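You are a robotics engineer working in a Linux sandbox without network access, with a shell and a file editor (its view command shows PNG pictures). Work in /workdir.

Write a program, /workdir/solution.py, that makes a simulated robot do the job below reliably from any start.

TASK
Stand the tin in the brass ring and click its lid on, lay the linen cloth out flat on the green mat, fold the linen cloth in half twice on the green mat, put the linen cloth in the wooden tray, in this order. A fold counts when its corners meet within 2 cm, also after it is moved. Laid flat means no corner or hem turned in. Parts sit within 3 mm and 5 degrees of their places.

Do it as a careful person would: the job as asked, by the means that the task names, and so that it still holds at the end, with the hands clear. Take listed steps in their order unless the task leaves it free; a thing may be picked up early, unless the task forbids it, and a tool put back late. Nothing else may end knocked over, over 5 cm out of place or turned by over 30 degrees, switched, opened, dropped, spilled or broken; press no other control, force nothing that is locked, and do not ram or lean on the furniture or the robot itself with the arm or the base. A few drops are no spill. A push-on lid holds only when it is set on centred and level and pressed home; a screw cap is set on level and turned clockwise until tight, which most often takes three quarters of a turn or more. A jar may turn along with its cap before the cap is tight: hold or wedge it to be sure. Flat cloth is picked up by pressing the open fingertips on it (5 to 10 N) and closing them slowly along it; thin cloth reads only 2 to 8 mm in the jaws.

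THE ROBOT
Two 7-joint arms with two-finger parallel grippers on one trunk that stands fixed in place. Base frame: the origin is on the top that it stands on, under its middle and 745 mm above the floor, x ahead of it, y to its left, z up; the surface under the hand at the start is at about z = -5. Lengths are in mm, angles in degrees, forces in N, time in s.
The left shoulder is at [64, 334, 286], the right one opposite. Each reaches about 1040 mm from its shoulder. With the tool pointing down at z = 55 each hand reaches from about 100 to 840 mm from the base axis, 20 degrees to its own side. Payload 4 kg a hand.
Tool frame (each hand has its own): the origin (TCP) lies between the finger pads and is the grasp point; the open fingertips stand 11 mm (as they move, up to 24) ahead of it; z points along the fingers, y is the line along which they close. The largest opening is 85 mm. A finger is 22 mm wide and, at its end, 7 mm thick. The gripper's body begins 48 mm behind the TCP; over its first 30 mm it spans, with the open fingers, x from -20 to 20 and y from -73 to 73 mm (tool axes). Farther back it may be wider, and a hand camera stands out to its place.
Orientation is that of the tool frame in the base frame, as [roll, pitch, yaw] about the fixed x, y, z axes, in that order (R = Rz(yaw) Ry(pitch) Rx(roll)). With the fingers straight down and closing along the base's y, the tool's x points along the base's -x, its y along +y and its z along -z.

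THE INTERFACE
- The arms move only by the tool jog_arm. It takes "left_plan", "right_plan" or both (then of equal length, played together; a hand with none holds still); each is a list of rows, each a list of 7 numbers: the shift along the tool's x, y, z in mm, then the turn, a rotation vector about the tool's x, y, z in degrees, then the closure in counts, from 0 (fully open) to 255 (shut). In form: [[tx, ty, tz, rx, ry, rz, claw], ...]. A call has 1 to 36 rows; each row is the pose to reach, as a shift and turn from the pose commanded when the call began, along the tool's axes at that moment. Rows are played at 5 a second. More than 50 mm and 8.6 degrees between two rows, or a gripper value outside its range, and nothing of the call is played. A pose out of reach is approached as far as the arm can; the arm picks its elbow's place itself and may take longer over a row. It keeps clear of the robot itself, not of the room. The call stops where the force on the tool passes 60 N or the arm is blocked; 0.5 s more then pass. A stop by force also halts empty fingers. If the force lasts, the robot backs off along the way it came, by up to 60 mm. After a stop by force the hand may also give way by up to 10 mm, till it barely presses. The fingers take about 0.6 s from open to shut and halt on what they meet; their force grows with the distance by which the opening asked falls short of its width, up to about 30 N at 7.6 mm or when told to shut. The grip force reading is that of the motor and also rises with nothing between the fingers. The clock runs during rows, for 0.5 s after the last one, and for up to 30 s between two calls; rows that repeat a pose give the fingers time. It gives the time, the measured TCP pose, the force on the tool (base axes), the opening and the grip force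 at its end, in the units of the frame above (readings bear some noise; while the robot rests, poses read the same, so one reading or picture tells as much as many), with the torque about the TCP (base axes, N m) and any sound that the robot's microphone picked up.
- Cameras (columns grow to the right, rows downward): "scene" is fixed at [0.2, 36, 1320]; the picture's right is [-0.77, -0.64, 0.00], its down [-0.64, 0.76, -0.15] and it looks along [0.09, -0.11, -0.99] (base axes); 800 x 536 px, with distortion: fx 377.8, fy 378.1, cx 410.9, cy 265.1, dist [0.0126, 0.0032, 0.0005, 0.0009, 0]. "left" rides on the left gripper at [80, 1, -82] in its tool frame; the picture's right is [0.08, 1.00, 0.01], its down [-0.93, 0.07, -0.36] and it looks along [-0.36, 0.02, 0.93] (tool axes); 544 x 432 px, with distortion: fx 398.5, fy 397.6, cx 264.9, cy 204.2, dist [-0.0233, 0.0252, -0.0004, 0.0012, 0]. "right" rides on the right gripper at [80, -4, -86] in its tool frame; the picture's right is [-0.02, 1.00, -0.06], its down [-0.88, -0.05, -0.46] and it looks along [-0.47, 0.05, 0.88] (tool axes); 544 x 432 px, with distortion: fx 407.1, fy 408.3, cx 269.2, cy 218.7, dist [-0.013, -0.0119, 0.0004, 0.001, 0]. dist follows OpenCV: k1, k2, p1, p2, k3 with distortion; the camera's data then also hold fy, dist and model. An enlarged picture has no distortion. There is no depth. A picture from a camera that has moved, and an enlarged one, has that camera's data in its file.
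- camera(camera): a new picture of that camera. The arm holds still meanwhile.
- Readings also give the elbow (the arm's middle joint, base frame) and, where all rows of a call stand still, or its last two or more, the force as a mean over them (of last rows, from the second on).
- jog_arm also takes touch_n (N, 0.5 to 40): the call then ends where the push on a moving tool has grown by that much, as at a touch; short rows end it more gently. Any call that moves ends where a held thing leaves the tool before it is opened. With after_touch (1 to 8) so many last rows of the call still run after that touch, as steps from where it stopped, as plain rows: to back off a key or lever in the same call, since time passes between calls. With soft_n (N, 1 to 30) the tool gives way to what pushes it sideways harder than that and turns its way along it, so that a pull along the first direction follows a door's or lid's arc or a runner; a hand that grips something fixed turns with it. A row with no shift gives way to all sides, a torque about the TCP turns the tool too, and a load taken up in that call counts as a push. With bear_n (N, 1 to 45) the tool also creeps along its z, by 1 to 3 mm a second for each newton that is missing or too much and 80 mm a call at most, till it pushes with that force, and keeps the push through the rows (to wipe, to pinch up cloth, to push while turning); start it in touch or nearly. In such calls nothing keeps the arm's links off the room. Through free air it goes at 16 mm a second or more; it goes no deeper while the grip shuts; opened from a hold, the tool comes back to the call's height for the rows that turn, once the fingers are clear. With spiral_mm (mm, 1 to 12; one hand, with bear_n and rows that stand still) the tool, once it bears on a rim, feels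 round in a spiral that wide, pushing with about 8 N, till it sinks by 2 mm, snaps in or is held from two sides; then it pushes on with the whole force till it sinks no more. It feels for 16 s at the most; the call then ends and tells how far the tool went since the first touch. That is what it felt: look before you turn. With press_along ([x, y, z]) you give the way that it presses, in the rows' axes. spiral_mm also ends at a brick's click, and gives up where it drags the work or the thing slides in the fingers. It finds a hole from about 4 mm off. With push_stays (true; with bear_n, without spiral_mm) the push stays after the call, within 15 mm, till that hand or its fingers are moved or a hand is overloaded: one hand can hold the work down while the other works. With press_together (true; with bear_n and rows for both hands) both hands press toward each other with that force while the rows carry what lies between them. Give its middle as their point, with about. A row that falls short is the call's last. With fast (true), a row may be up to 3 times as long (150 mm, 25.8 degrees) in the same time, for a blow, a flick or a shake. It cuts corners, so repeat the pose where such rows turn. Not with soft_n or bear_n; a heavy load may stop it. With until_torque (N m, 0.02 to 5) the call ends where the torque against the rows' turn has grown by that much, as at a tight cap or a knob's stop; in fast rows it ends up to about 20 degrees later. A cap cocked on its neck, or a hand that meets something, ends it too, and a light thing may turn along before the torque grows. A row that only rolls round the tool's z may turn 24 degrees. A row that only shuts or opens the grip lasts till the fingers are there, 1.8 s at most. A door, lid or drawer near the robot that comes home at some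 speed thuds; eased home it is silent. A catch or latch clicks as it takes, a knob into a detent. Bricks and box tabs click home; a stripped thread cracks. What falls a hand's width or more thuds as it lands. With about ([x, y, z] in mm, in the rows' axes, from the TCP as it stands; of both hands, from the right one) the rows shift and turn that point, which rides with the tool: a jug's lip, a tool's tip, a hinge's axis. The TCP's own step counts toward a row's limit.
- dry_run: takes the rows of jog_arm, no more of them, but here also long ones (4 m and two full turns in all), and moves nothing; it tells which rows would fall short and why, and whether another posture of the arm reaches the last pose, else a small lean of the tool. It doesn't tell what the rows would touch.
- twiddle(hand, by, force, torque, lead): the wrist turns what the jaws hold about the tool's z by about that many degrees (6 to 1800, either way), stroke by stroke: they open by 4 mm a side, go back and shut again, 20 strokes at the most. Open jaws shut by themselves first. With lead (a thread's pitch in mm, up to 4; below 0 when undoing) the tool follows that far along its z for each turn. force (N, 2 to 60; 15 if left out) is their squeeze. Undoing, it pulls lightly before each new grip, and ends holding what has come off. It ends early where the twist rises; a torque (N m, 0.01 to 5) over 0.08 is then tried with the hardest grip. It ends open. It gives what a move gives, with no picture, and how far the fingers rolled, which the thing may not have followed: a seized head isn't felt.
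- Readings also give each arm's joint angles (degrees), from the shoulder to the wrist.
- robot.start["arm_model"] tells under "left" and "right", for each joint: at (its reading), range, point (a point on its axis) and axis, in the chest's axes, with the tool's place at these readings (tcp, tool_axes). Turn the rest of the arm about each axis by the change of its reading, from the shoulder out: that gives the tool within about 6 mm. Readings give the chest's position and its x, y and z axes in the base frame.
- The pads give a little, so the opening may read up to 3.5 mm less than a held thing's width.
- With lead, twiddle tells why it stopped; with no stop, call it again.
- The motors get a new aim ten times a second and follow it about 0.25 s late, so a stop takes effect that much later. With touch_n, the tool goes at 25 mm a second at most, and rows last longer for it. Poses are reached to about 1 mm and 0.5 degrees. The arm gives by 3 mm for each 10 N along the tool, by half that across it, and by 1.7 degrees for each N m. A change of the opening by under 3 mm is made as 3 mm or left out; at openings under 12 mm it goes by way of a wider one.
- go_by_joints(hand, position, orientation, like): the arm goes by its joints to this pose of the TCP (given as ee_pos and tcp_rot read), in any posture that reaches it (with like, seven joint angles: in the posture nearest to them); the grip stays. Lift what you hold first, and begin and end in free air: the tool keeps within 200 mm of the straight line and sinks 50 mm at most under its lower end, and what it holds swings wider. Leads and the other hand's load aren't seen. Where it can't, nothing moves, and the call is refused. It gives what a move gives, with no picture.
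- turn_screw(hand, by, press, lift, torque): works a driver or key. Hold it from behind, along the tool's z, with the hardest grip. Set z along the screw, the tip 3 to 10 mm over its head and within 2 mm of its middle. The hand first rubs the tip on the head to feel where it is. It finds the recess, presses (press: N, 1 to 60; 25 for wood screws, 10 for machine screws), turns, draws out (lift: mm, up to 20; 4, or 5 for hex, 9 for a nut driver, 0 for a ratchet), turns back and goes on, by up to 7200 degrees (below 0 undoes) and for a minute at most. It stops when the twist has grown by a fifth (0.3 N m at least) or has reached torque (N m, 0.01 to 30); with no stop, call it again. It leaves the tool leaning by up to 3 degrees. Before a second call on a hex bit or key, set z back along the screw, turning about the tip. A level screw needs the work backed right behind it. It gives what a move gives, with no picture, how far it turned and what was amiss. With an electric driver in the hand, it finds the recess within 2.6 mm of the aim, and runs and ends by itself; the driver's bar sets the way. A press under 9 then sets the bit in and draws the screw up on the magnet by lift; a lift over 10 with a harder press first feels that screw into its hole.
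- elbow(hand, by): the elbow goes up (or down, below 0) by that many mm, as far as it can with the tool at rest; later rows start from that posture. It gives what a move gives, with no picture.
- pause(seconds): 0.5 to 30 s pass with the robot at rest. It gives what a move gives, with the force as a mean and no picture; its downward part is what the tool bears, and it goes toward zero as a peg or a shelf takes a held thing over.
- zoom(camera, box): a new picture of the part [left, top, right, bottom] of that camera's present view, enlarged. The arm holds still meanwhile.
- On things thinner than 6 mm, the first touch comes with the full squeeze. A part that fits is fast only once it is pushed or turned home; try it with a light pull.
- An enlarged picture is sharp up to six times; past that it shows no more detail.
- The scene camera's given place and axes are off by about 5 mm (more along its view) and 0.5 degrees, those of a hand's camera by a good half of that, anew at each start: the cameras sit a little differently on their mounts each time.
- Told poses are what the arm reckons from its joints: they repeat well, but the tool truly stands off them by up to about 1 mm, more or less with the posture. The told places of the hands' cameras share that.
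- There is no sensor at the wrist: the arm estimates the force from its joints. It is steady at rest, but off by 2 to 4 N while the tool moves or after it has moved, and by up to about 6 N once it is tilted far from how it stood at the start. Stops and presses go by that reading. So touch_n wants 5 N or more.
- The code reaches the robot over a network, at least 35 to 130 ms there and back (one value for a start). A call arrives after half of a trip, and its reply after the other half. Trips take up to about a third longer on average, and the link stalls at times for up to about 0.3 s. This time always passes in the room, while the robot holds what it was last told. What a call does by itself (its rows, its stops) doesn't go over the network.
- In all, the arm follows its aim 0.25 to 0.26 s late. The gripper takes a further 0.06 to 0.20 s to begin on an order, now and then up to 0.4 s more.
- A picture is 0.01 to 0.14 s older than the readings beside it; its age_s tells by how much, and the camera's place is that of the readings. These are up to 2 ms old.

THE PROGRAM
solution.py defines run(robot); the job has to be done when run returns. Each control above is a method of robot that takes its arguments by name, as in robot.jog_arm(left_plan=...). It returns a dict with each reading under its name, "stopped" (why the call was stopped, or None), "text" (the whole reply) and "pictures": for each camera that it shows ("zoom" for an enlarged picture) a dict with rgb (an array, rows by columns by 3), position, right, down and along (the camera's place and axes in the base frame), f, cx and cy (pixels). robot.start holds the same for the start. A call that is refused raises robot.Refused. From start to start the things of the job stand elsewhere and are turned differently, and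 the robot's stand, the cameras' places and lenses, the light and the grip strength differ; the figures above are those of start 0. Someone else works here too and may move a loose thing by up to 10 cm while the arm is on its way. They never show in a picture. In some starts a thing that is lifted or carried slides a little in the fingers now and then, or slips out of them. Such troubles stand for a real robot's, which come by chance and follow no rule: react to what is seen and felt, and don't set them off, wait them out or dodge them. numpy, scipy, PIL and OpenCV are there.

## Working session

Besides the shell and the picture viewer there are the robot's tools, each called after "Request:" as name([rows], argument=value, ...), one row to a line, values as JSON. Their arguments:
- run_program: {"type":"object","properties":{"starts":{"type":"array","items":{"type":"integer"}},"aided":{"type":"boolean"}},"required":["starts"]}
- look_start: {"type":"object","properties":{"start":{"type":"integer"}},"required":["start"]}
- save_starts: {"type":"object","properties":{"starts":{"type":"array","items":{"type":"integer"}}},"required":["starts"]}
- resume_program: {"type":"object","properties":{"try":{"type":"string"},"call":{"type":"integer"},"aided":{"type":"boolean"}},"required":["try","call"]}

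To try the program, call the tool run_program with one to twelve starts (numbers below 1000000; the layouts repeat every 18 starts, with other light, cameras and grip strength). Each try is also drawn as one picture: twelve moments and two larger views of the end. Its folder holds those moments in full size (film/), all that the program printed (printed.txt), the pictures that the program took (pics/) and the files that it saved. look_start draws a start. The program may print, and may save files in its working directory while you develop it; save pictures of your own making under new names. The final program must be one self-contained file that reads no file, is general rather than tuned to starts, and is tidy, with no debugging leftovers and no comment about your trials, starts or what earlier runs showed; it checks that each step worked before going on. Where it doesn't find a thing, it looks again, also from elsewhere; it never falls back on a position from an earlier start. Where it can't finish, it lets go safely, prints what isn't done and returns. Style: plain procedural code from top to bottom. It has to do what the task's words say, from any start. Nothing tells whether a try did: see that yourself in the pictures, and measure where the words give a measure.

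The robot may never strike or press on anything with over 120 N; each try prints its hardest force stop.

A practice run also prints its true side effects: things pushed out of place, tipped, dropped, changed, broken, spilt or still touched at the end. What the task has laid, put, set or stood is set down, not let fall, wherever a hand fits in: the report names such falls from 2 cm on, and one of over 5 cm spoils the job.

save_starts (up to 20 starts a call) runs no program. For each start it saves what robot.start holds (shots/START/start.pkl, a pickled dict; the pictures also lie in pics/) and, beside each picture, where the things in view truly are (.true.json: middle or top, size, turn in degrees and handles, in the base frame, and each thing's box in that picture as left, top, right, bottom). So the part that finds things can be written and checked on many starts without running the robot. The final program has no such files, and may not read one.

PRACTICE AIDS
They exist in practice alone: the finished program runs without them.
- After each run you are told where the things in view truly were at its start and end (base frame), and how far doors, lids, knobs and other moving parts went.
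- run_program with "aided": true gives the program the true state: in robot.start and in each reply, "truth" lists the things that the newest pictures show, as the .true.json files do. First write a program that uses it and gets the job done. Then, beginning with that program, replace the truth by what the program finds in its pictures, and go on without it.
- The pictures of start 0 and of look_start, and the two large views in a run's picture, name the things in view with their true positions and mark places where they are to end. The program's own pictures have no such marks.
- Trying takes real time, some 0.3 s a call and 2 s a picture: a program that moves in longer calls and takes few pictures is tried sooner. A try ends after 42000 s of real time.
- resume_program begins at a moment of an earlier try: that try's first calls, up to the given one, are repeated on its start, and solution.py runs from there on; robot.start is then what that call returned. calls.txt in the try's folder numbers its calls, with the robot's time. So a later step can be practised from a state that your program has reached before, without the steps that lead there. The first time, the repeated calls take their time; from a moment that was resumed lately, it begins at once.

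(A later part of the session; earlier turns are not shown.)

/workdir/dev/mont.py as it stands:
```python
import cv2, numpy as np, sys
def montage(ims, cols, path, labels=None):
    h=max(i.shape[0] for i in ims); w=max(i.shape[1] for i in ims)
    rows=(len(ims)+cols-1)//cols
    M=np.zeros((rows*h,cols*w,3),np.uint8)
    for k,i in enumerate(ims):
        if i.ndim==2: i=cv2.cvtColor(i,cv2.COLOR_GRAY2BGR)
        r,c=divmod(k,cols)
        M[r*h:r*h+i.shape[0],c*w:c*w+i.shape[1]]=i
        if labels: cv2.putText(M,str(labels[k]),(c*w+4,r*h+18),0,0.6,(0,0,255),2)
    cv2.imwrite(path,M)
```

View /workdir/out/m1.png

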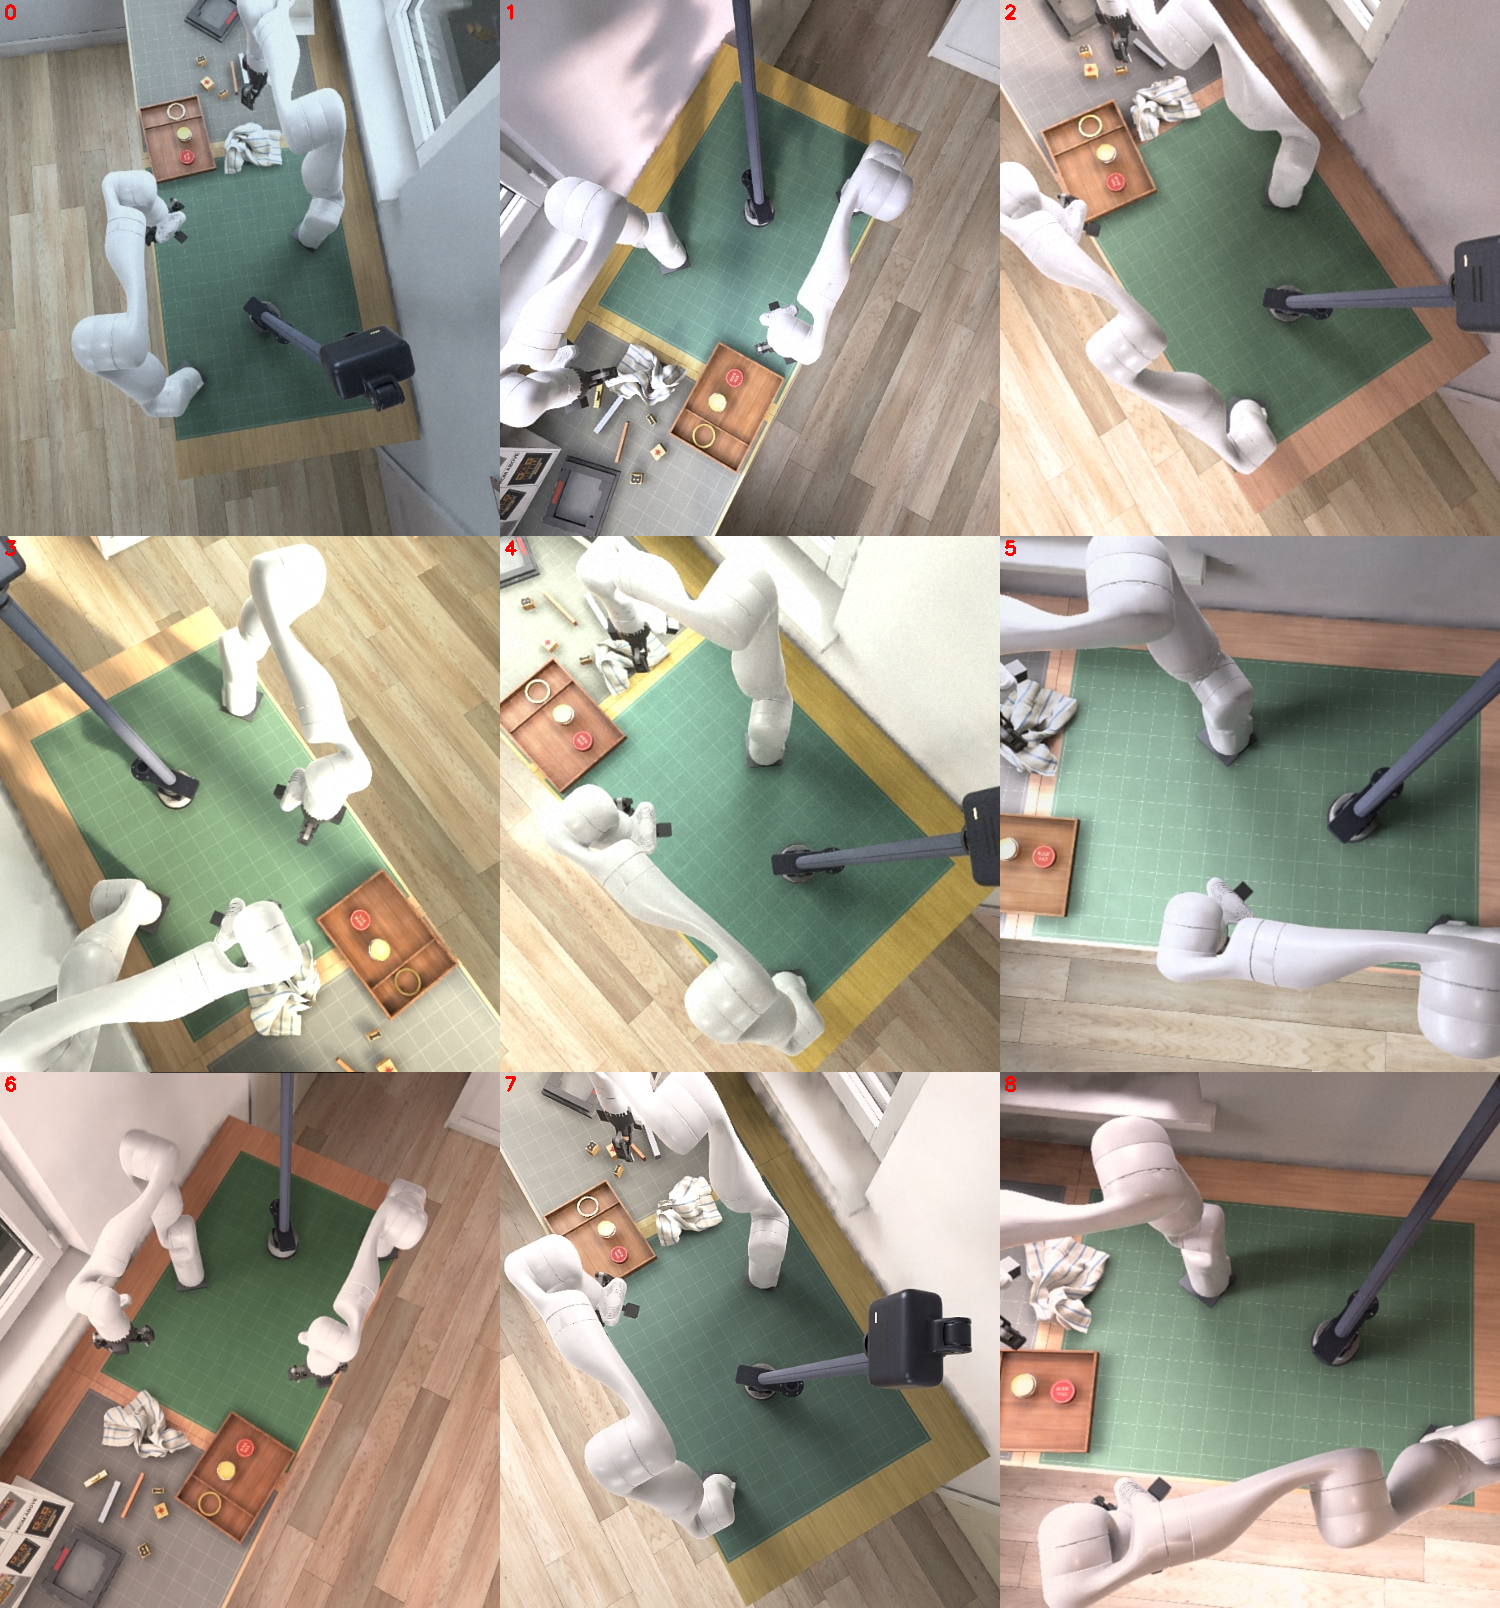

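View /workdir/out/m2.png

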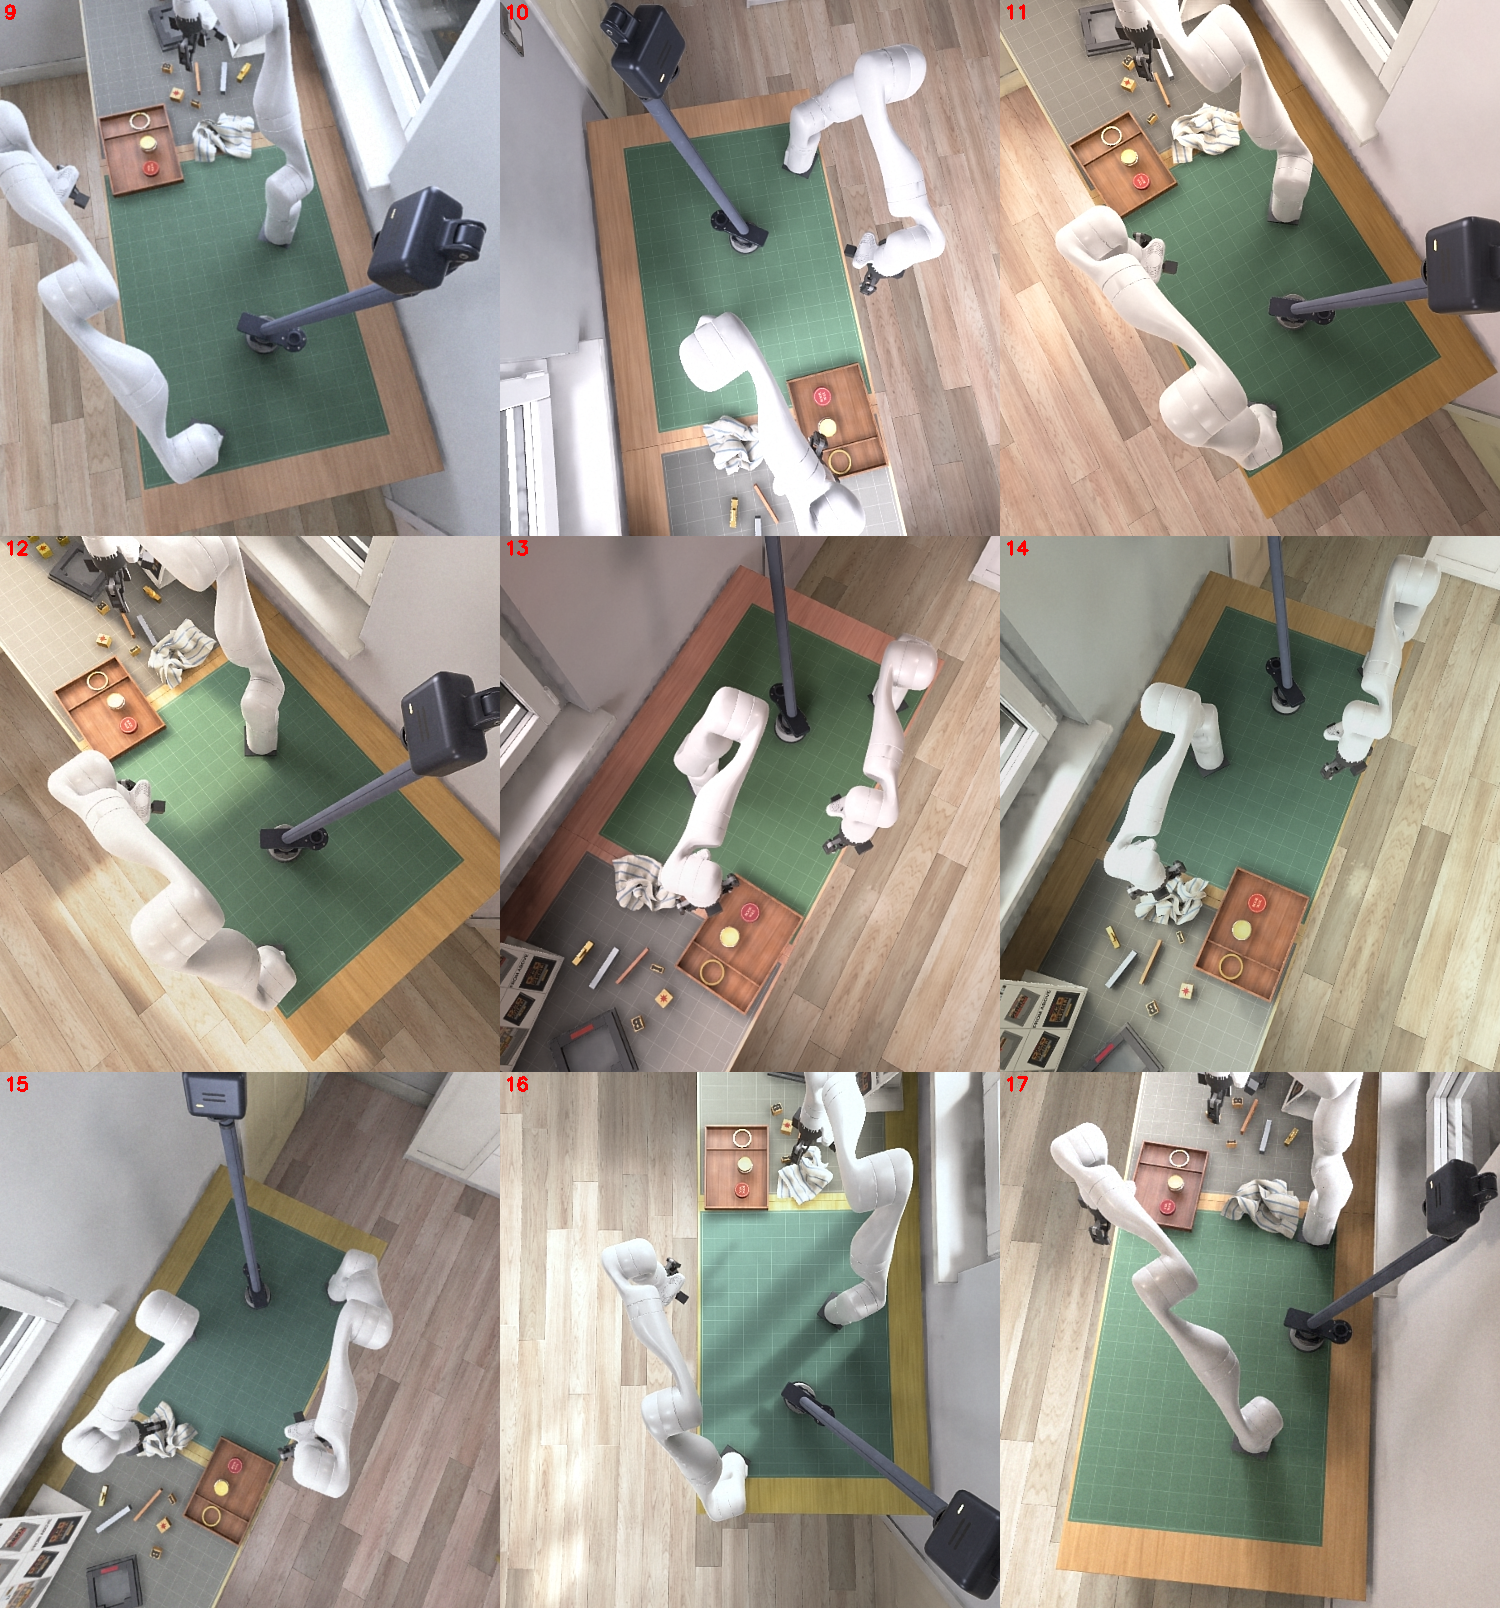

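View /workdir/out/m3.png

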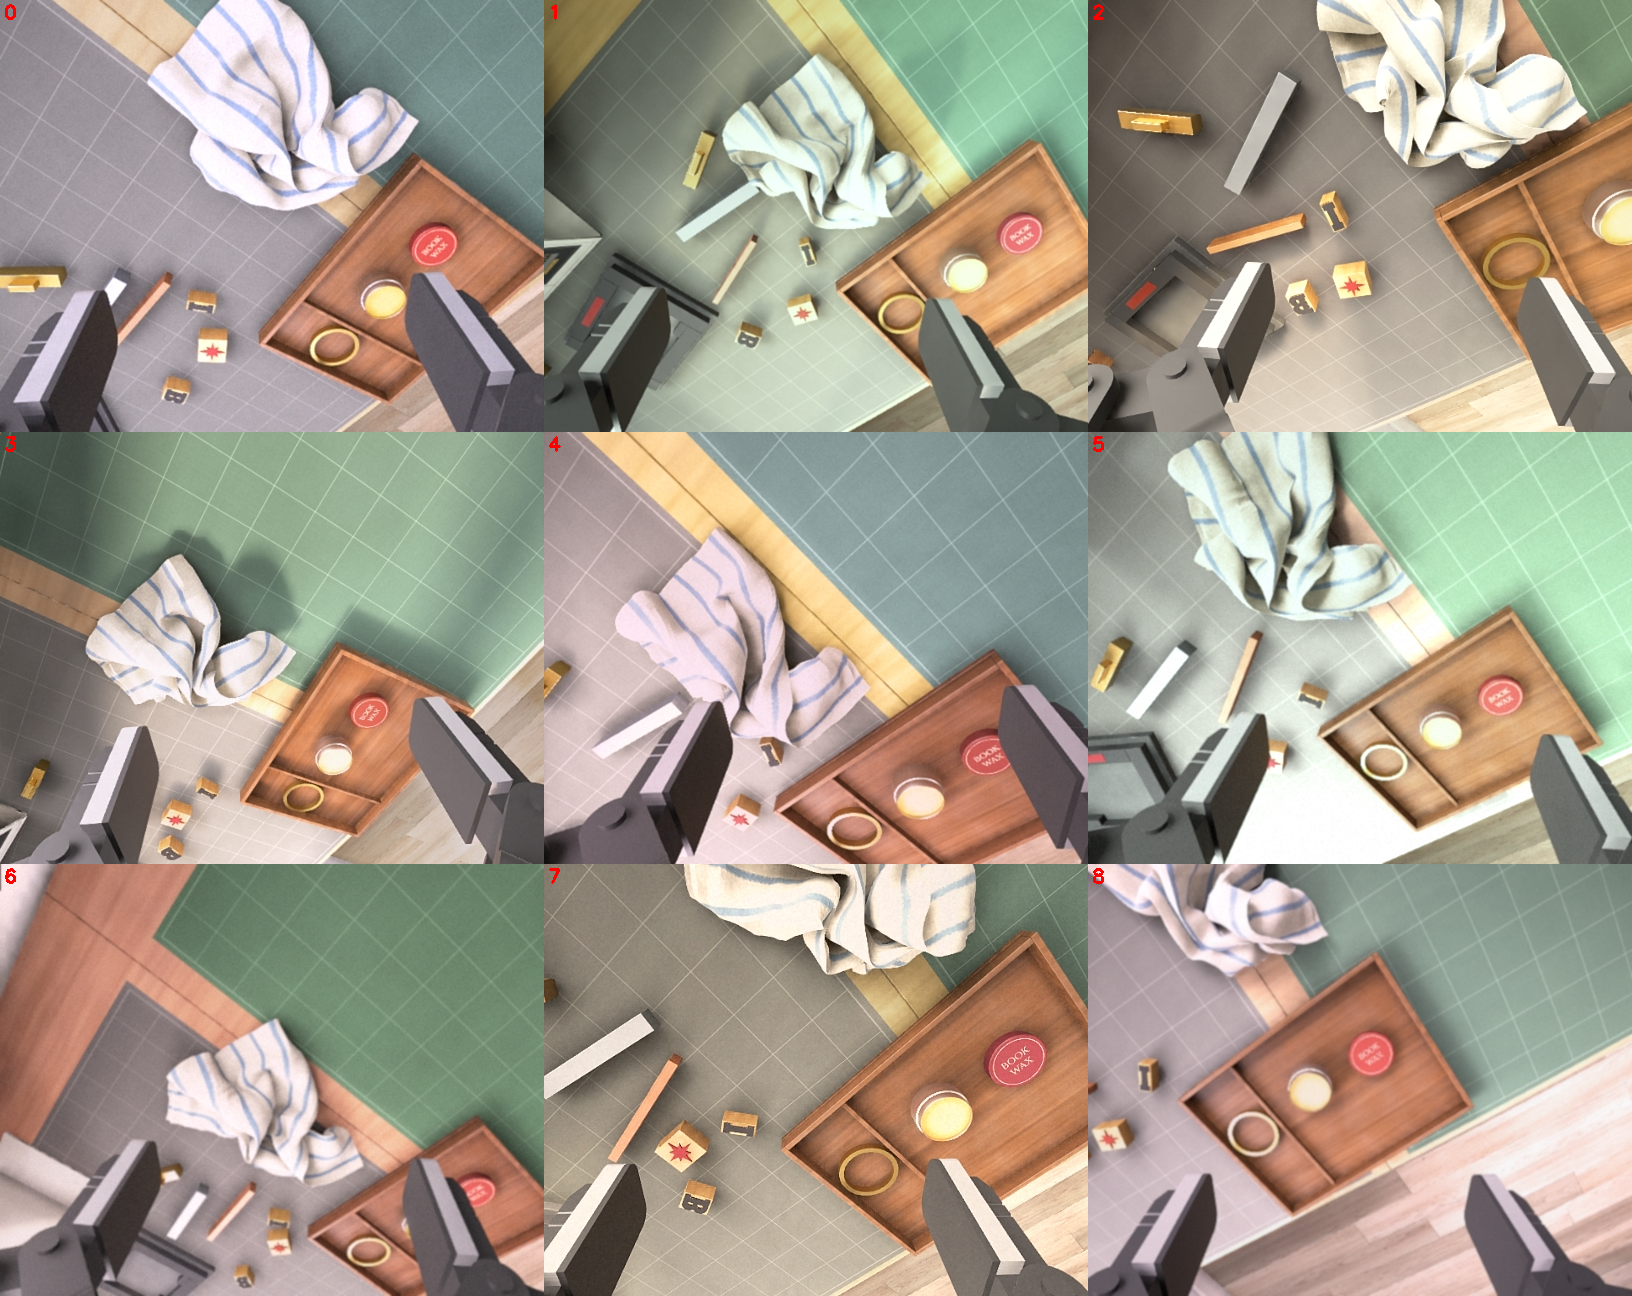

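View /workdir/out/m4.png

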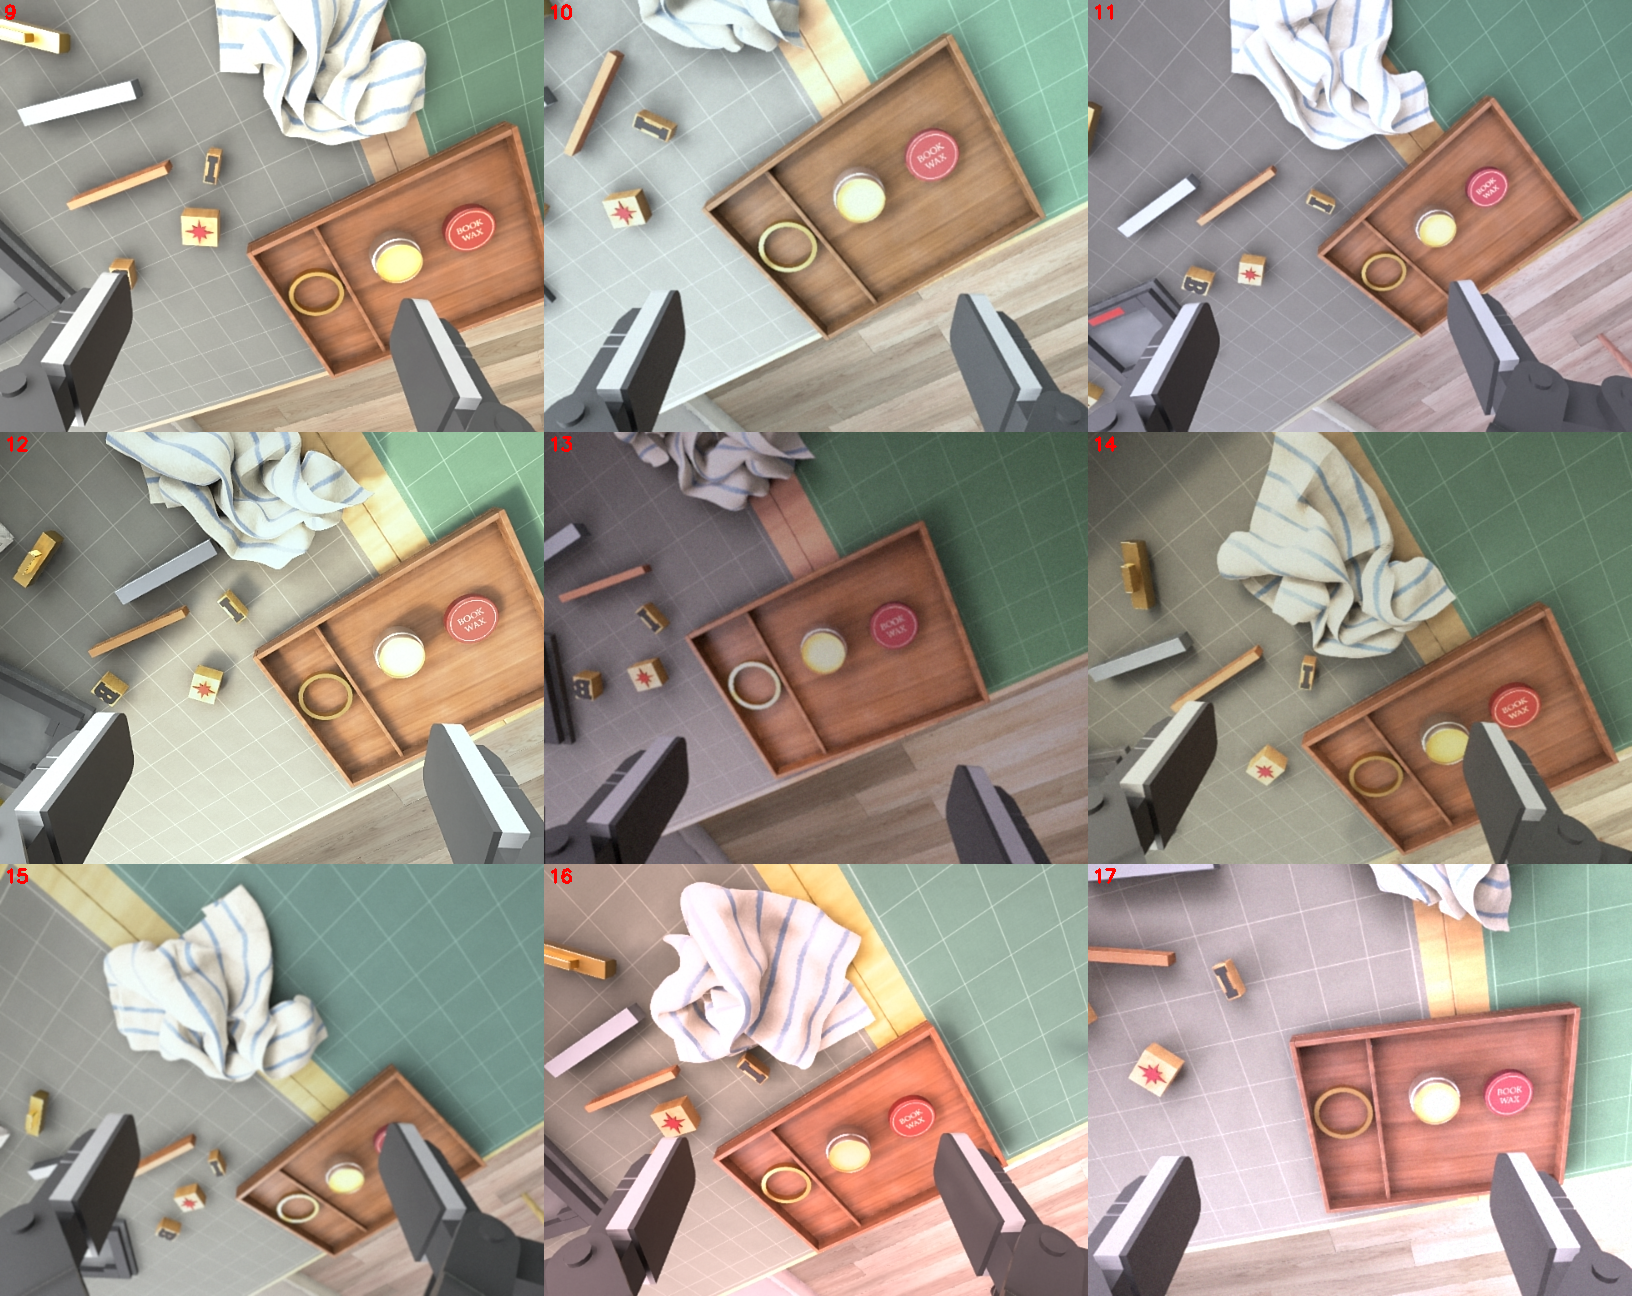

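```bash
cd /workdir; python3 -c "
import json,pickle
for i in range(18):
    t=json.load(open(f'shots/{i}/pics/000_scene.true.json'))['things']
    s=pickle.load(open(f'shots/{i}/start.pkl','rb'))
    print('---',i, s['left_ee_pos'], s['right_ee_pos'], s['pictures']['scene']['position'])
    for x in t[:6]:
        print('  ',{k:v for k,v in x.items() if k not in('box','corners','tilt')})
"
```

```text
--- 0 [376.1, -8.7, 272.7] [414.0, -470.9, 320.2] [2.00e-01 3.60e+01 1.32e+03]
   {'name': 'wooden tray', 'centre': [666.0, -292.0, 7.0], 'size': [297.0, 227.0, 24.0], 'yaw': 144.0, 'foot_top_z': [-5.0, 19.0]}
   {'name': 'wax tin', 'centre': [653.0, -318.0, 16.0], 'size': [53.0, 53.0, 30.0], 'yaw': 144.0, 'foot_top_z': [1.0, 31.0]}
   {'name': 'tin lid', 'centre': [590.0, -261.0, 7.0], 'size': [55.0, 55.0, 12.0], 'yaw': 144.0, 'foot_top_z': [1.0, 13.0]}
   {'name': 'linen cloth', 'centre': [444.0, -433.0, 14.0], 'top_z': 70.0, 'own_corners': [[457.0, -403.0, -5.0], [445.0, -303.0, 8.0], [365.0, -499.0, -5.0], [478.0, -511.0, -5.0]], 'lies_open': 0.28}
   {'name': 'green mat', 'top': [101.0, -75.0, -5.0], 'size': [960.0, 680.0], 'yaw': 139.0}
   {'name': 'wooden tray', 'top': [635.0, -269.0, 1.0], 'size': [208.0, 214.0], 'yaw': 144.0}
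--- 1 [451.5, -87.2, 259.3] [398.9, -549.8, 347.6] [ 440.7 -168.2 1290.3]
   {'name': 'wooden tray', 'centre': [588.0, -295.0, 5.0], 'size': [319.0, 245.0, 26.0], 'yaw': 134.0, 'foot_top_z': [-7.0, 18.0]}
   {'name': 'wax tin', 'centre': [569.0, -322.0, 15.0], 'size': [57.0, 57.0, 32.0], 'yaw': 134.0, 'foot_top_z': [-1.0, 31.0]}
   {'name': 'tin lid', 'centre': [515.0, -250.0, 5.0], 'size': [59.0, 59.0, 13.0], 'yaw': 134.0, 'foot_top_z': [-1.0, 12.0]}
   {'name': 'linen cloth', 'centre': [436.0, -510.0, 15.0], 'top_z': 73.0, 'own_corners': [[452.0, -484.0, -7.0], [451.0, -386.0, -3.0], [346.0, -565.0, -7.0], [467.0, -601.0, 3.0]], 'lies_open': 0.27}
   {'name': 'green mat', 'top': [59.0, -36.0, -7.0], 'size': [960.0, 680.0], 'yaw': 134.0}
   {'name': 'wooden tray', 'top': [559.0, -265.0, -1.0], 'size': [223.0, 230.0], 'yaw': 134.0}
--- 2 [540.6, -52.4, 298.7] [529.7, -578.1, 242.3] [ 143.    91.2 1301.5]
   {'name': 'wooden tray', 'centre': [629.0, -328.0, 6.0], 'size': [319.0, 245.0, 26.0], 'yaw': 125.0, 'foot_top_z': [-7.0, 19.0]}
   {'name': 'wax tin', 'centre': [607.0, -351.0, 16.0], 'size': [57.0, 57.0, 32.0], 'yaw': 125.0, 'foot_top_z': [0.0, 32.0]}
   {'name': 'tin lid', 'centre': [564.0, -272.0, 6.0], 'size': [59.0, 59.0, 13.0], 'yaw': 125.0, 'foot_top_z': [0.0, 12.0]}
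   {'name': 'linen cloth', 'centre': [490.0, -532.0, 14.0], 'top_z': 65.0, 'own_corners': [[518.0, -520.0, -6.0], [517.0, -413.0, 9.0], [377.0, -574.0, -6.0], [512.0, -599.0, -6.0]], 'lies_open': 0.25}
   {'name': 'green mat', 'top': [139.0, -99.0, -7.0], 'size': [960.0, 680.0], 'yaw': 132.0}
   {'name': 'wooden tray', 'top': [605.0, -294.0, 0.0], 'size': [224.0, 230.0], 'yaw': 125.0}
--- 3 [375.7, 6.0, 260.2] [364.5, -279.4, 331.0] [ 331.5 -275.3 1308. ]
   {'name': 'wooden tray', 'centre': [683.0, -161.0, 8.0], 'size': [300.0, 230.0, 24.0], 'yaw': 149.0, 'foot_top_z': [-4.0, 20.0]}
   {'name': 'wax tin', 'centre': [672.0, -189.0, 17.0], 'size': [54.0, 54.0, 30.0], 'yaw': 149.0, 'foot_top_z': [2.0, 32.0]}
   {'name': 'tin lid', 'centre': [604.0, -136.0, 8.0], 'size': [55.0, 55.0, 12.0], 'yaw': 149.0, 'foot_top_z': [2.0, 14.0]}
   {'name': 'linen cloth', 'centre': [493.0, -361.0, 17.0], 'top_z': 68.0, 'own_corners': [[508.0, -340.0, -4.0], [500.0, -236.0, 10.0], [395.0, -400.0, -4.0], [558.0, -458.0, -4.0]], 'lies_open': 0.27}
   {'name': 'green mat', 'top': [123.0, -26.0, -4.0], 'size': [960.0, 680.0], 'yaw': 145.0}
   {'name': 'wooden tray', 'top': [650.0, -141.0, 2.0], 'size': [210.0, 216.0], 'yaw': 149.0}
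--- 4 [369.2, -72.9, 351.3] [343.5, -528.4, 243.7] [ 143.1   17.7 1323.9]
   {'name': 'wooden tray', 'centre': [644.0, -445.0, 6.0], 'size': [317.0, 243.0, 25.0], 'yaw': 128.0, 'foot_top_z': [-6.0, 19.0]}
   {'name': 'wax tin', 'centre': [623.0, -469.0, 16.0], 'size': [57.0, 57.0, 32.0], 'yaw': 128.0, 'foot_top_z': [0.0, 32.0]}
   {'name': 'tin lid', 'centre': [576.0, -392.0, 6.0], 'size': [59.0, 59.0, 13.0], 'yaw': 128.0, 'foot_top_z': [0.0, 13.0]}
   {'name': 'linen cloth', 'centre': [450.0, -635.0, 16.0], 'top_z': 73.0, 'own_corners': [[475.0, -615.0, -6.0], [486.0, -520.0, 1.0], [343.0, -680.0, -6.0], [489.0, -713.0, -6.0]], 'lies_open': 0.25}
   {'name': 'green mat', 'top': [128.0, -130.0, -6.0], 'size': [960.0, 680.0], 'yaw': 129.0}
   {'name': 'wooden tray', 'top': [619.0, -413.0, 0.0], 'size': [222.0, 228.0], 'yaw': 128.0}
--- 5 [373.8, -44.2, 245.2] [383.8, -543.8, 307.2] [ 301.   -11.9 1279.6]
   {'name': 'wooden tray', 'centre': [606.0, -463.0, 4.0], 'size': [279.0, 214.0, 22.0], 'yaw': 131.0, 'foot_top_z': [-7.0, 15.0]}
   {'name': 'wax tin', 'centre': [588.0, -484.0, 12.0], 'size': [50.0, 50.0, 28.0], 'yaw': 131.0, 'foot_top_z': [-2.0, 26.0]}
   {'name': 'tin lid', 'centre': [543.0, -418.0, 4.0], 'size': [52.0, 52.0, 11.0], 'yaw': 131.0, 'foot_top_z': [-2.0, 9.0]}
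   {'name': 'linen cloth', 'centre': [386.0, -656.0, 11.0], 'top_z': 59.0, 'own_corners': [[420.0, -635.0, -7.0], [411.0, -532.0, 19.0], [271.0, -677.0, -7.0], [414.0, -756.0, -7.0]], 'lies_open': 0.27}
   {'name': 'green mat', 'top': [107.0, -165.0, -7.0], 'size': [960.0, 680.0], 'yaw': 130.0}
   {'name': 'wooden tray', 'top': [583.0, -436.0, -1.0], 'size': [195.0, 201.0], 'yaw': 131.0}
--- 6 [542.5, -30.3, 298.2] [385.3, -498.6, 314.5] [ 824.2 -239.8 1575.5]
   {'name': 'wooden tray', 'centre': [743.0, -280.0, 4.0], 'size': [307.0, 235.0, 25.0], 'yaw': 138.0, 'foot_top_z': [-8.0, 17.0]}
   {'name': 'wax tin', 'centre': [726.0, -307.0, 13.0], 'size': [55.0, 55.0, 31.0], 'yaw': 138.0, 'foot_top_z': [-2.0, 29.0]}
   {'name': 'tin lid', 'centre': [669.0, -240.0, 4.0], 'size': [57.0, 57.0, 12.0], 'yaw': 138.0, 'foot_top_z': [-2.0, 10.0]}
   {'name': 'linen cloth', 'centre': [573.0, -529.0, 10.0], 'top_z': 54.0, 'own_corners': [[606.0, -514.0, -8.0], [633.0, -403.0, 8.0], [483.0, -568.0, -8.0], [584.0, -673.0, -8.0]], 'lies_open': 0.3}
   {'name': 'green mat', 'top': [176.0, -103.0, -8.0], 'size': [960.0, 680.0], 'yaw': 142.0}
   {'name': 'wooden tray', 'top': [714.0, -254.0, -2.0], 'size': [215.0, 221.0], 'yaw': 138.0}
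--- 7 [373.7, -45.1, 347.1] [448.8, -514.1, 264.8] [  28.7  129.5 1303.3]
   {'name': 'wooden tray', 'centre': [578.0, -338.0, 10.0], 'size': [297.0, 228.0, 24.0], 'yaw': 135.0, 'foot_top_z': [-2.0, 22.0]}
   {'name': 'wax tin', 'centre': [560.0, -363.0, 19.0], 'size': [54.0, 54.0, 30.0], 'yaw': 135.0, 'foot_top_z': [4.0, 34.0]}
   {'name': 'tin lid', 'centre': [508.0, -296.0, 10.0], 'size': [55.0, 55.0, 12.0], 'yaw': 135.0, 'foot_top_z': [4.0, 16.0]}
   {'name': 'linen cloth', 'centre': [355.0, -462.0, 21.0], 'top_z': 78.0, 'own_corners': [[385.0, -455.0, -1.0], [392.0, -357.0, -1.0], [260.0, -506.0, -1.0], [355.0, -572.0, -1.0]], 'lies_open': 0.27}
   {'name': 'green mat', 'top': [57.0, -70.0, -2.0], 'size': [960.0, 680.0], 'yaw': 132.0}
   {'name': 'wooden tray', 'top': [551.0, -311.0, 4.0], 'size': [208.0, 214.0], 'yaw': 135.0}
--- 8 [541.1, -50.6, 326.2] [431.3, -455.1, 340.3] [ 364.7   50.3 1276.2]
   {'name': 'wooden tray', 'centre': [542.0, -462.0, 7.0], 'size': [299.0, 229.0, 24.0], 'yaw': 127.0, 'foot_top_z': [-5.0, 19.0]}
   {'name': 'wax tin', 'centre': [521.0, -484.0, 16.0], 'size': [54.0, 54.0, 30.0], 'yaw': 127.0, 'foot_top_z': [1.0, 31.0]}
   {'name': 'tin lid', 'centre': [478.0, -411.0, 7.0], 'size': [55.0, 55.0, 12.0], 'yaw': 127.0, 'foot_top_z': [1.0, 13.0]}
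   {'name': 'linen cloth', 'centre': [301.0, -586.0, 16.0], 'top_z': 76.0, 'own_corners': [[329.0, -569.0, -4.0], [347.0, -467.0, 3.0], [199.0, -608.0, -4.0], [257.0, -715.0, -4.0]], 'lies_open': 0.31}
   {'name': 'green mat', 'top': [81.0, -131.0, -5.0], 'size': [960.0, 680.0], 'yaw': 123.0}
   {'name': 'wooden tray', 'top': [518.0, -432.0, 2.0], 'size': [209.0, 215.0], 'yaw': 127.0}
--- 9 [537.7, -76.8, 315.1] [421.4, -623.9, 296.7] [ -13.8  210.6 1258.3]
   {'name': 'wooden tray', 'centre': [582.0, -451.0, 11.0], 'size': [300.0, 230.0, 24.0], 'yaw': 124.0, 'foot_top_z': [-1.0, 23.0]}
   {'name': 'wax tin', 'centre': [560.0, -472.0, 20.0], 'size': [54.0, 54.0, 30.0], 'yaw': 124.0, 'foot_top_z': [5.0, 35.0]}
   {'name': 'tin lid', 'centre': [521.0, -396.0, 11.0], 'size': [55.0, 55.0, 12.0], 'yaw': 124.0, 'foot_top_z': [5.0, 17.0]}
   {'name': 'linen cloth', 'centre': [359.0, -578.0, 18.0], 'top_z': 70.0, 'own_corners': [[376.0, -556.0, -1.0], [399.0, -478.0, -1.0], [245.0, -593.0, -1.0], [384.0, -677.0, -1.0]], 'lies_open': 0.26}
   {'name': 'green mat', 'top': [123.0, -92.0, -1.0], 'size': [960.0, 680.0], 'yaw': 121.0}
   {'name': 'wooden tray', 'top': [561.0, -419.0, 5.0], 'size': [210.0, 216.0], 'yaw': 124.0}
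--- 10 [376.0, -2.5, 256.1] [380.2, -498.7, 331.8] [ 162.3 -290.5 1327.5]
   {'name': 'wooden tray', 'centre': [495.0, -425.0, 12.0], 'size': [310.0, 238.0, 25.0], 'yaw': 128.0, 'foot_top_z': [-1.0, 24.0]}
   {'name': 'wax tin', 'centre': [474.0, -448.0, 21.0], 'size': [56.0, 56.0, 31.0], 'yaw': 128.0, 'foot_top_z': [5.0, 36.0]}
   {'name': 'tin lid', 'centre': [428.0, -372.0, 12.0], 'size': [57.0, 57.0, 12.0], 'yaw': 128.0, 'foot_top_z': [5.0, 18.0]}
   {'name': 'linen cloth', 'centre': [252.0, -601.0, 22.0], 'top_z': 67.0, 'own_corners': [[280.0, -612.0, 0.0], [328.0, -510.0, 14.0], [151.0, -623.0, 0.0], [274.0, -681.0, 0.0]], 'lies_open': 0.23}
   {'name': 'green mat', 'top': [24.0, -88.0, -1.0], 'size': [960.0, 680.0], 'yaw': 123.0}
   {'name': 'wooden tray', 'top': [471.0, -393.0, 6.0], 'size': [217.0, 223.0], 'yaw': 128.0}
--- 11 [375.4, -19.1, 333.3] [448.7, -554.9, 332.4] [  89.6  125.6 1296.1]
   {'name': 'wooden tray', 'centre': [605.0, -405.0, 3.0], 'size': [300.0, 230.0, 24.0], 'yaw': 131.0, 'foot_top_z': [-9.0, 15.0]}
   {'name': 'wax tin', 'centre': [586.0, -428.0, 12.0], 'size': [54.0, 54.0, 30.0], 'yaw': 131.0, 'foot_top_z': [-3.0, 27.0]}
   {'name': 'tin lid', 'centre': [538.0, -358.0, 3.0], 'size': [55.0, 55.0, 12.0], 'yaw': 131.0, 'foot_top_z': [-3.0, 9.0]}
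   {'name': 'linen cloth', 'centre': [375.0, -548.0, 8.0], 'top_z': 56.0, 'own_corners': [[408.0, -547.0, -9.0], [447.0, -437.0, 0.0], [305.0, -570.0, -3.0], [378.0, -665.0, -9.0]], 'lies_open': 0.31}
   {'name': 'green mat', 'top': [97.0, -93.0, -9.0], 'size': [960.0, 680.0], 'yaw': 128.0}
   {'name': 'wooden tray', 'top': [580.0, -376.0, -3.0], 'size': [210.0, 216.0], 'yaw': 131.0}
--- 12 [375.5, -31.4, 262.1] [396.5, -585.5, 350.3] [  79.9  197.4 1273.2]
   {'name': 'wooden tray', 'centre': [540.0, -444.0, 5.0], 'size': [300.0, 230.0, 24.0], 'yaw': 124.0, 'foot_top_z': [-7.0, 17.0]}
   {'name': 'wax tin', 'centre': [518.0, -465.0, 14.0], 'size': [54.0, 54.0, 30.0], 'yaw': 124.0, 'foot_top_z': [-1.0, 29.0]}
   {'name': 'tin lid', 'centre': [478.0, -388.0, 5.0], 'size': [55.0, 55.0, 12.0], 'yaw': 124.0, 'foot_top_z': [-1.0, 11.0]}
   {'name': 'linen cloth', 'centre': [331.0, -637.0, 13.0], 'top_z': 61.0, 'own_corners': [[353.0, -601.0, -6.0], [351.0, -508.0, 10.0], [254.0, -707.0, 6.0], [360.0, -739.0, -6.0]], 'lies_open': 0.28}
   {'name': 'green mat', 'top': [35.0, -116.0, -7.0], 'size': [960.0, 680.0], 'yaw': 128.0}
   {'name': 'wooden tray', 'top': [518.0, -412.0, -1.0], 'size': [210.0, 216.0], 'yaw': 124.0}
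--- 13 [450.9, -90.0, 288.5] [428.4, -458.2, 354.4] [ 613.2 -404.2 1590.5]
   {'name': 'wooden tray', 'centre': [533.0, -450.0, 11.0], 'size': [315.0, 241.0, 25.0], 'yaw': 120.0, 'foot_top_z': [-1.0, 24.0]}
   {'name': 'wax tin', 'centre': [508.0, -470.0, 21.0], 'size': [57.0, 57.0, 31.0], 'yaw': 120.0, 'foot_top_z': [5.0, 36.0]}
   {'name': 'tin lid', 'centre': [472.0, -388.0, 11.0], 'size': [58.0, 58.0, 13.0], 'yaw': 120.0, 'foot_top_z': [5.0, 17.0]}
   {'name': 'linen cloth', 'centre': [267.0, -613.0, 18.0], 'top_z': 66.0, 'own_corners': [[292.0, -585.0, -1.0], [297.0, -495.0, 13.0], [195.0, -688.0, -1.0], [305.0, -673.0, -1.0]], 'lies_open': 0.26}
   {'name': 'green mat', 'top': [61.0, -109.0, -1.0], 'size': [960.0, 680.0], 'yaw': 123.0}
   {'name': 'wooden tray', 'top': [512.0, -415.0, 5.0], 'size': [220.0, 227.0], 'yaw': 120.0}
--- 14 [373.1, -48.8, 269.9] [416.4, -626.2, 280.5] [ 674.5 -488.2 1581.6]
   {'name': 'wooden tray', 'centre': [628.0, -475.0, 7.0], 'size': [321.0, 246.0, 26.0], 'yaw': 128.0, 'foot_top_z': [-6.0, 20.0]}
   {'name': 'wax tin', 'centre': [608.0, -502.0, 17.0], 'size': [58.0, 58.0, 32.0], 'yaw': 128.0, 'foot_top_z': [1.0, 33.0]}
   {'name': 'tin lid', 'centre': [560.0, -424.0, 7.0], 'size': [59.0, 59.0, 13.0], 'yaw': 128.0, 'foot_top_z': [1.0, 14.0]}
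   {'name': 'linen cloth', 'centre': [424.0, -641.0, 14.0], 'top_z': 64.0, 'own_corners': [[449.0, -617.0, -5.0], [435.0, -523.0, 13.0], [332.0, -717.0, -5.0], [484.0, -691.0, -5.0]], 'lies_open': 0.27}
   {'name': 'green mat', 'top': [120.0, -165.0, -6.0], 'size': [960.0, 680.0], 'yaw': 129.0}
   {'name': 'wooden tray', 'top': [603.0, -443.0, 1.0], 'size': [225.0, 231.0], 'yaw': 128.0}
--- 15 [543.0, 7.7, 350.4] [394.7, -435.6, 287.2] [ 377.5  -48.4 1328. ]
   {'name': 'wooden tray', 'centre': [689.0, -278.0, 6.0], 'size': [303.0, 232.0, 24.0], 'yaw': 140.0, 'foot_top_z': [-6.0, 18.0]}
   {'name': 'wax tin', 'centre': [674.0, -304.0, 15.0], 'size': [55.0, 55.0, 30.0], 'yaw': 140.0, 'foot_top_z': [0.0, 30.0]}
   {'name': 'tin lid', 'centre': [615.0, -241.0, 6.0], 'size': [56.0, 56.0, 12.0], 'yaw': 140.0, 'foot_top_z': [0.0, 12.0]}
   {'name': 'linen cloth', 'centre': [447.0, -466.0, 15.0], 'top_z': 72.0, 'own_corners': [[473.0, -452.0, -5.0], [467.0, -355.0, -5.0], [338.0, -500.0, -5.0], [482.0, -579.0, -5.0]], 'lies_open': 0.28}
   {'name': 'green mat', 'top': [127.0, -68.0, -6.0], 'size': [960.0, 680.0], 'yaw': 138.0}
   {'name': 'wooden tray', 'top': [660.0, -253.0, 0.0], 'size': [212.0, 218.0], 'yaw': 140.0}
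--- 16 [541.2, -47.9, 282.0] [443.1, -621.9, 254.5] [ 232.9  -35.4 1328.6]
   {'name': 'wooden tray', 'centre': [658.0, -556.0, 3.0], 'size': [303.0, 232.0, 24.0], 'yaw': 125.0, 'foot_top_z': [-9.0, 15.0]}
   {'name': 'wax tin', 'centre': [636.0, -577.0, 12.0], 'size': [55.0, 55.0, 30.0], 'yaw': 125.0, 'foot_top_z': [-3.0, 27.0]}
   {'name': 'tin lid', 'centre': [595.0, -501.0, 3.0], 'size': [56.0, 56.0, 12.0], 'yaw': 125.0, 'foot_top_z': [-3.0, 9.0]}
   {'name': 'linen cloth', 'centre': [443.0, -681.0, 11.0], 'top_z': 69.0, 'own_corners': [[457.0, -765.0, -7.0], [475.0, -554.0, -9.0], [439.0, -618.0, -9.0], [463.0, -734.0, -9.0]], 'lies_open': 0.25}
   {'name': 'green mat', 'top': [127.0, -156.0, -9.0], 'size': [960.0, 680.0], 'yaw': 125.0}
   {'name': 'wooden tray', 'top': [636.0, -524.0, -3.0], 'size': [212.0, 218.0], 'yaw': 125.0}
--- 17 [543.3, -14.1, 336.2] [397.7, -430.2, 329.9] [  49.6  532.7 1590.3]
   {'name': 'wooden tray', 'centre': [558.0, -339.0, 8.0], 'size': [286.0, 219.0, 23.0], 'yaw': 97.0, 'foot_top_z': [-4.0, 19.0]}
   {'name': 'wax tin', 'centre': [530.0, -347.0, 16.0], 'size': [51.0, 51.0, 29.0], 'yaw': 97.0, 'foot_top_z': [2.0, 30.0]}
   {'name': 'tin lid', 'centre': [529.0, -266.0, 8.0], 'size': [53.0, 53.0, 11.0], 'yaw': 97.0, 'foot_top_z': [2.0, 13.0]}
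   {'name': 'linen cloth', 'centre': [250.0, -366.0, 13.0], 'top_z': 57.0, 'own_corners': [[288.0, -373.0, -3.0], [365.0, -292.0, 9.0], [125.0, -330.0, -3.0], [171.0, -448.0, -3.0]], 'lies_open': 0.29}
   {'name': 'wooden tray', 'top': [553.0, -303.0, 2.0], 'size': [200.0, 206.0], 'yaw': 97.0}
   {'name': 'letter i block', 'centre': [409.0, -547.0, 8.0], 'size': [13.0, 33.0, 23.0], 'yaw': 110.0, 'foot_top_z': [-4.0, 19.0]}
```

```bash
cd /workdir; cat > dev/geo.py <<'E'
import numpy as np, cv2, json, pickle
def project(pic, P):
    P=np.asarray(P,float); d=P-np.asarray(pic['position'])
    z=d@np.asarray(pic['along']); x=d@np.asarray(pic['right'])/z; y=d@np.asarray(pic['down'])/z
    if pic.get('dist') is not None:
        k1,k2,p1,p2,k3=pic['dist']; r=np.minimum(x*x+y*y,3)
        g=1+k1*r+k2*r*r+k3*r**3
        x,y=x*g+2*p1*x*y+p2*(r+2*x*x), y*g+p1*(r+2*y*y)+2*p2*x*y
    u=pic['cx']+pic['f']*x; v=pic['cy']+pic.get('fy',pic['f'])*y
    u=np.where(z>1,u,-1e4); v=np.where(z>1,v,-1e4)
    return np.stack([u,v],-1)
def ortho(pic,x0,x1,y0,y1,z,res):
    xs=np.arange(x0,x1,res); ys=np.arange(y1,y0,-res)
    X,Y=np.meshgrid(xs,ys)
    uv=project(pic,np.stack([X,Y,np.full_like(X,z,dtype=float)],-1)).astype(np.float32)
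    return cv2.remap(np.ascontiguousarray(pic['rgb']),uv[...,0],uv[...,1],cv2.INTER_LINEAR)
def loadpic(p):
    d=json.load(open(p.replace('.png','.json'))); d['rgb']=cv2.imread(p)[...,::-1].copy()
    for k in('position','right','down','along'): d[k]=np.array(d[k])
    return d
E
python3 -c "
import sys; sys.path.insert(0,'dev')
from mont import *; from geo import *
ims=[]
for i in range(18):
    s=pickle.load(open(f'shots/{i}/start.pkl','rb'))
    t=json.load(open(f'shots/{i}/pics/000_scene.true.json'))['things']
    o=ortho(s['pictures']['scene'],-300,900,-800,500,-5,3.5)[...,::-1].copy()
    f=lambda x,y:(int((x+300)/3.5),int((500-y)/3.5))
    for x in t:
        if x['name']=='green mat':
            b=cv2.boxPoints(((x['top'][0],x['top'][1]),tuple(x['size']),x['yaw']))
            cv2.polylines(o,[np.array([f(*p) for p in b])],True,(0,255,0),1)
    for p in[(60,330),(60,-330),(0,0)]: cv2.circle(o,f(*p),4,(0,0,255),-1)
    cv2.circle(o,f(300,-120),int(230/3.5),(255,0,0),1)
    ims.append(o)
montage(ims,5,'out/m1.png',range(18))
"
```

```text
(no output)
```

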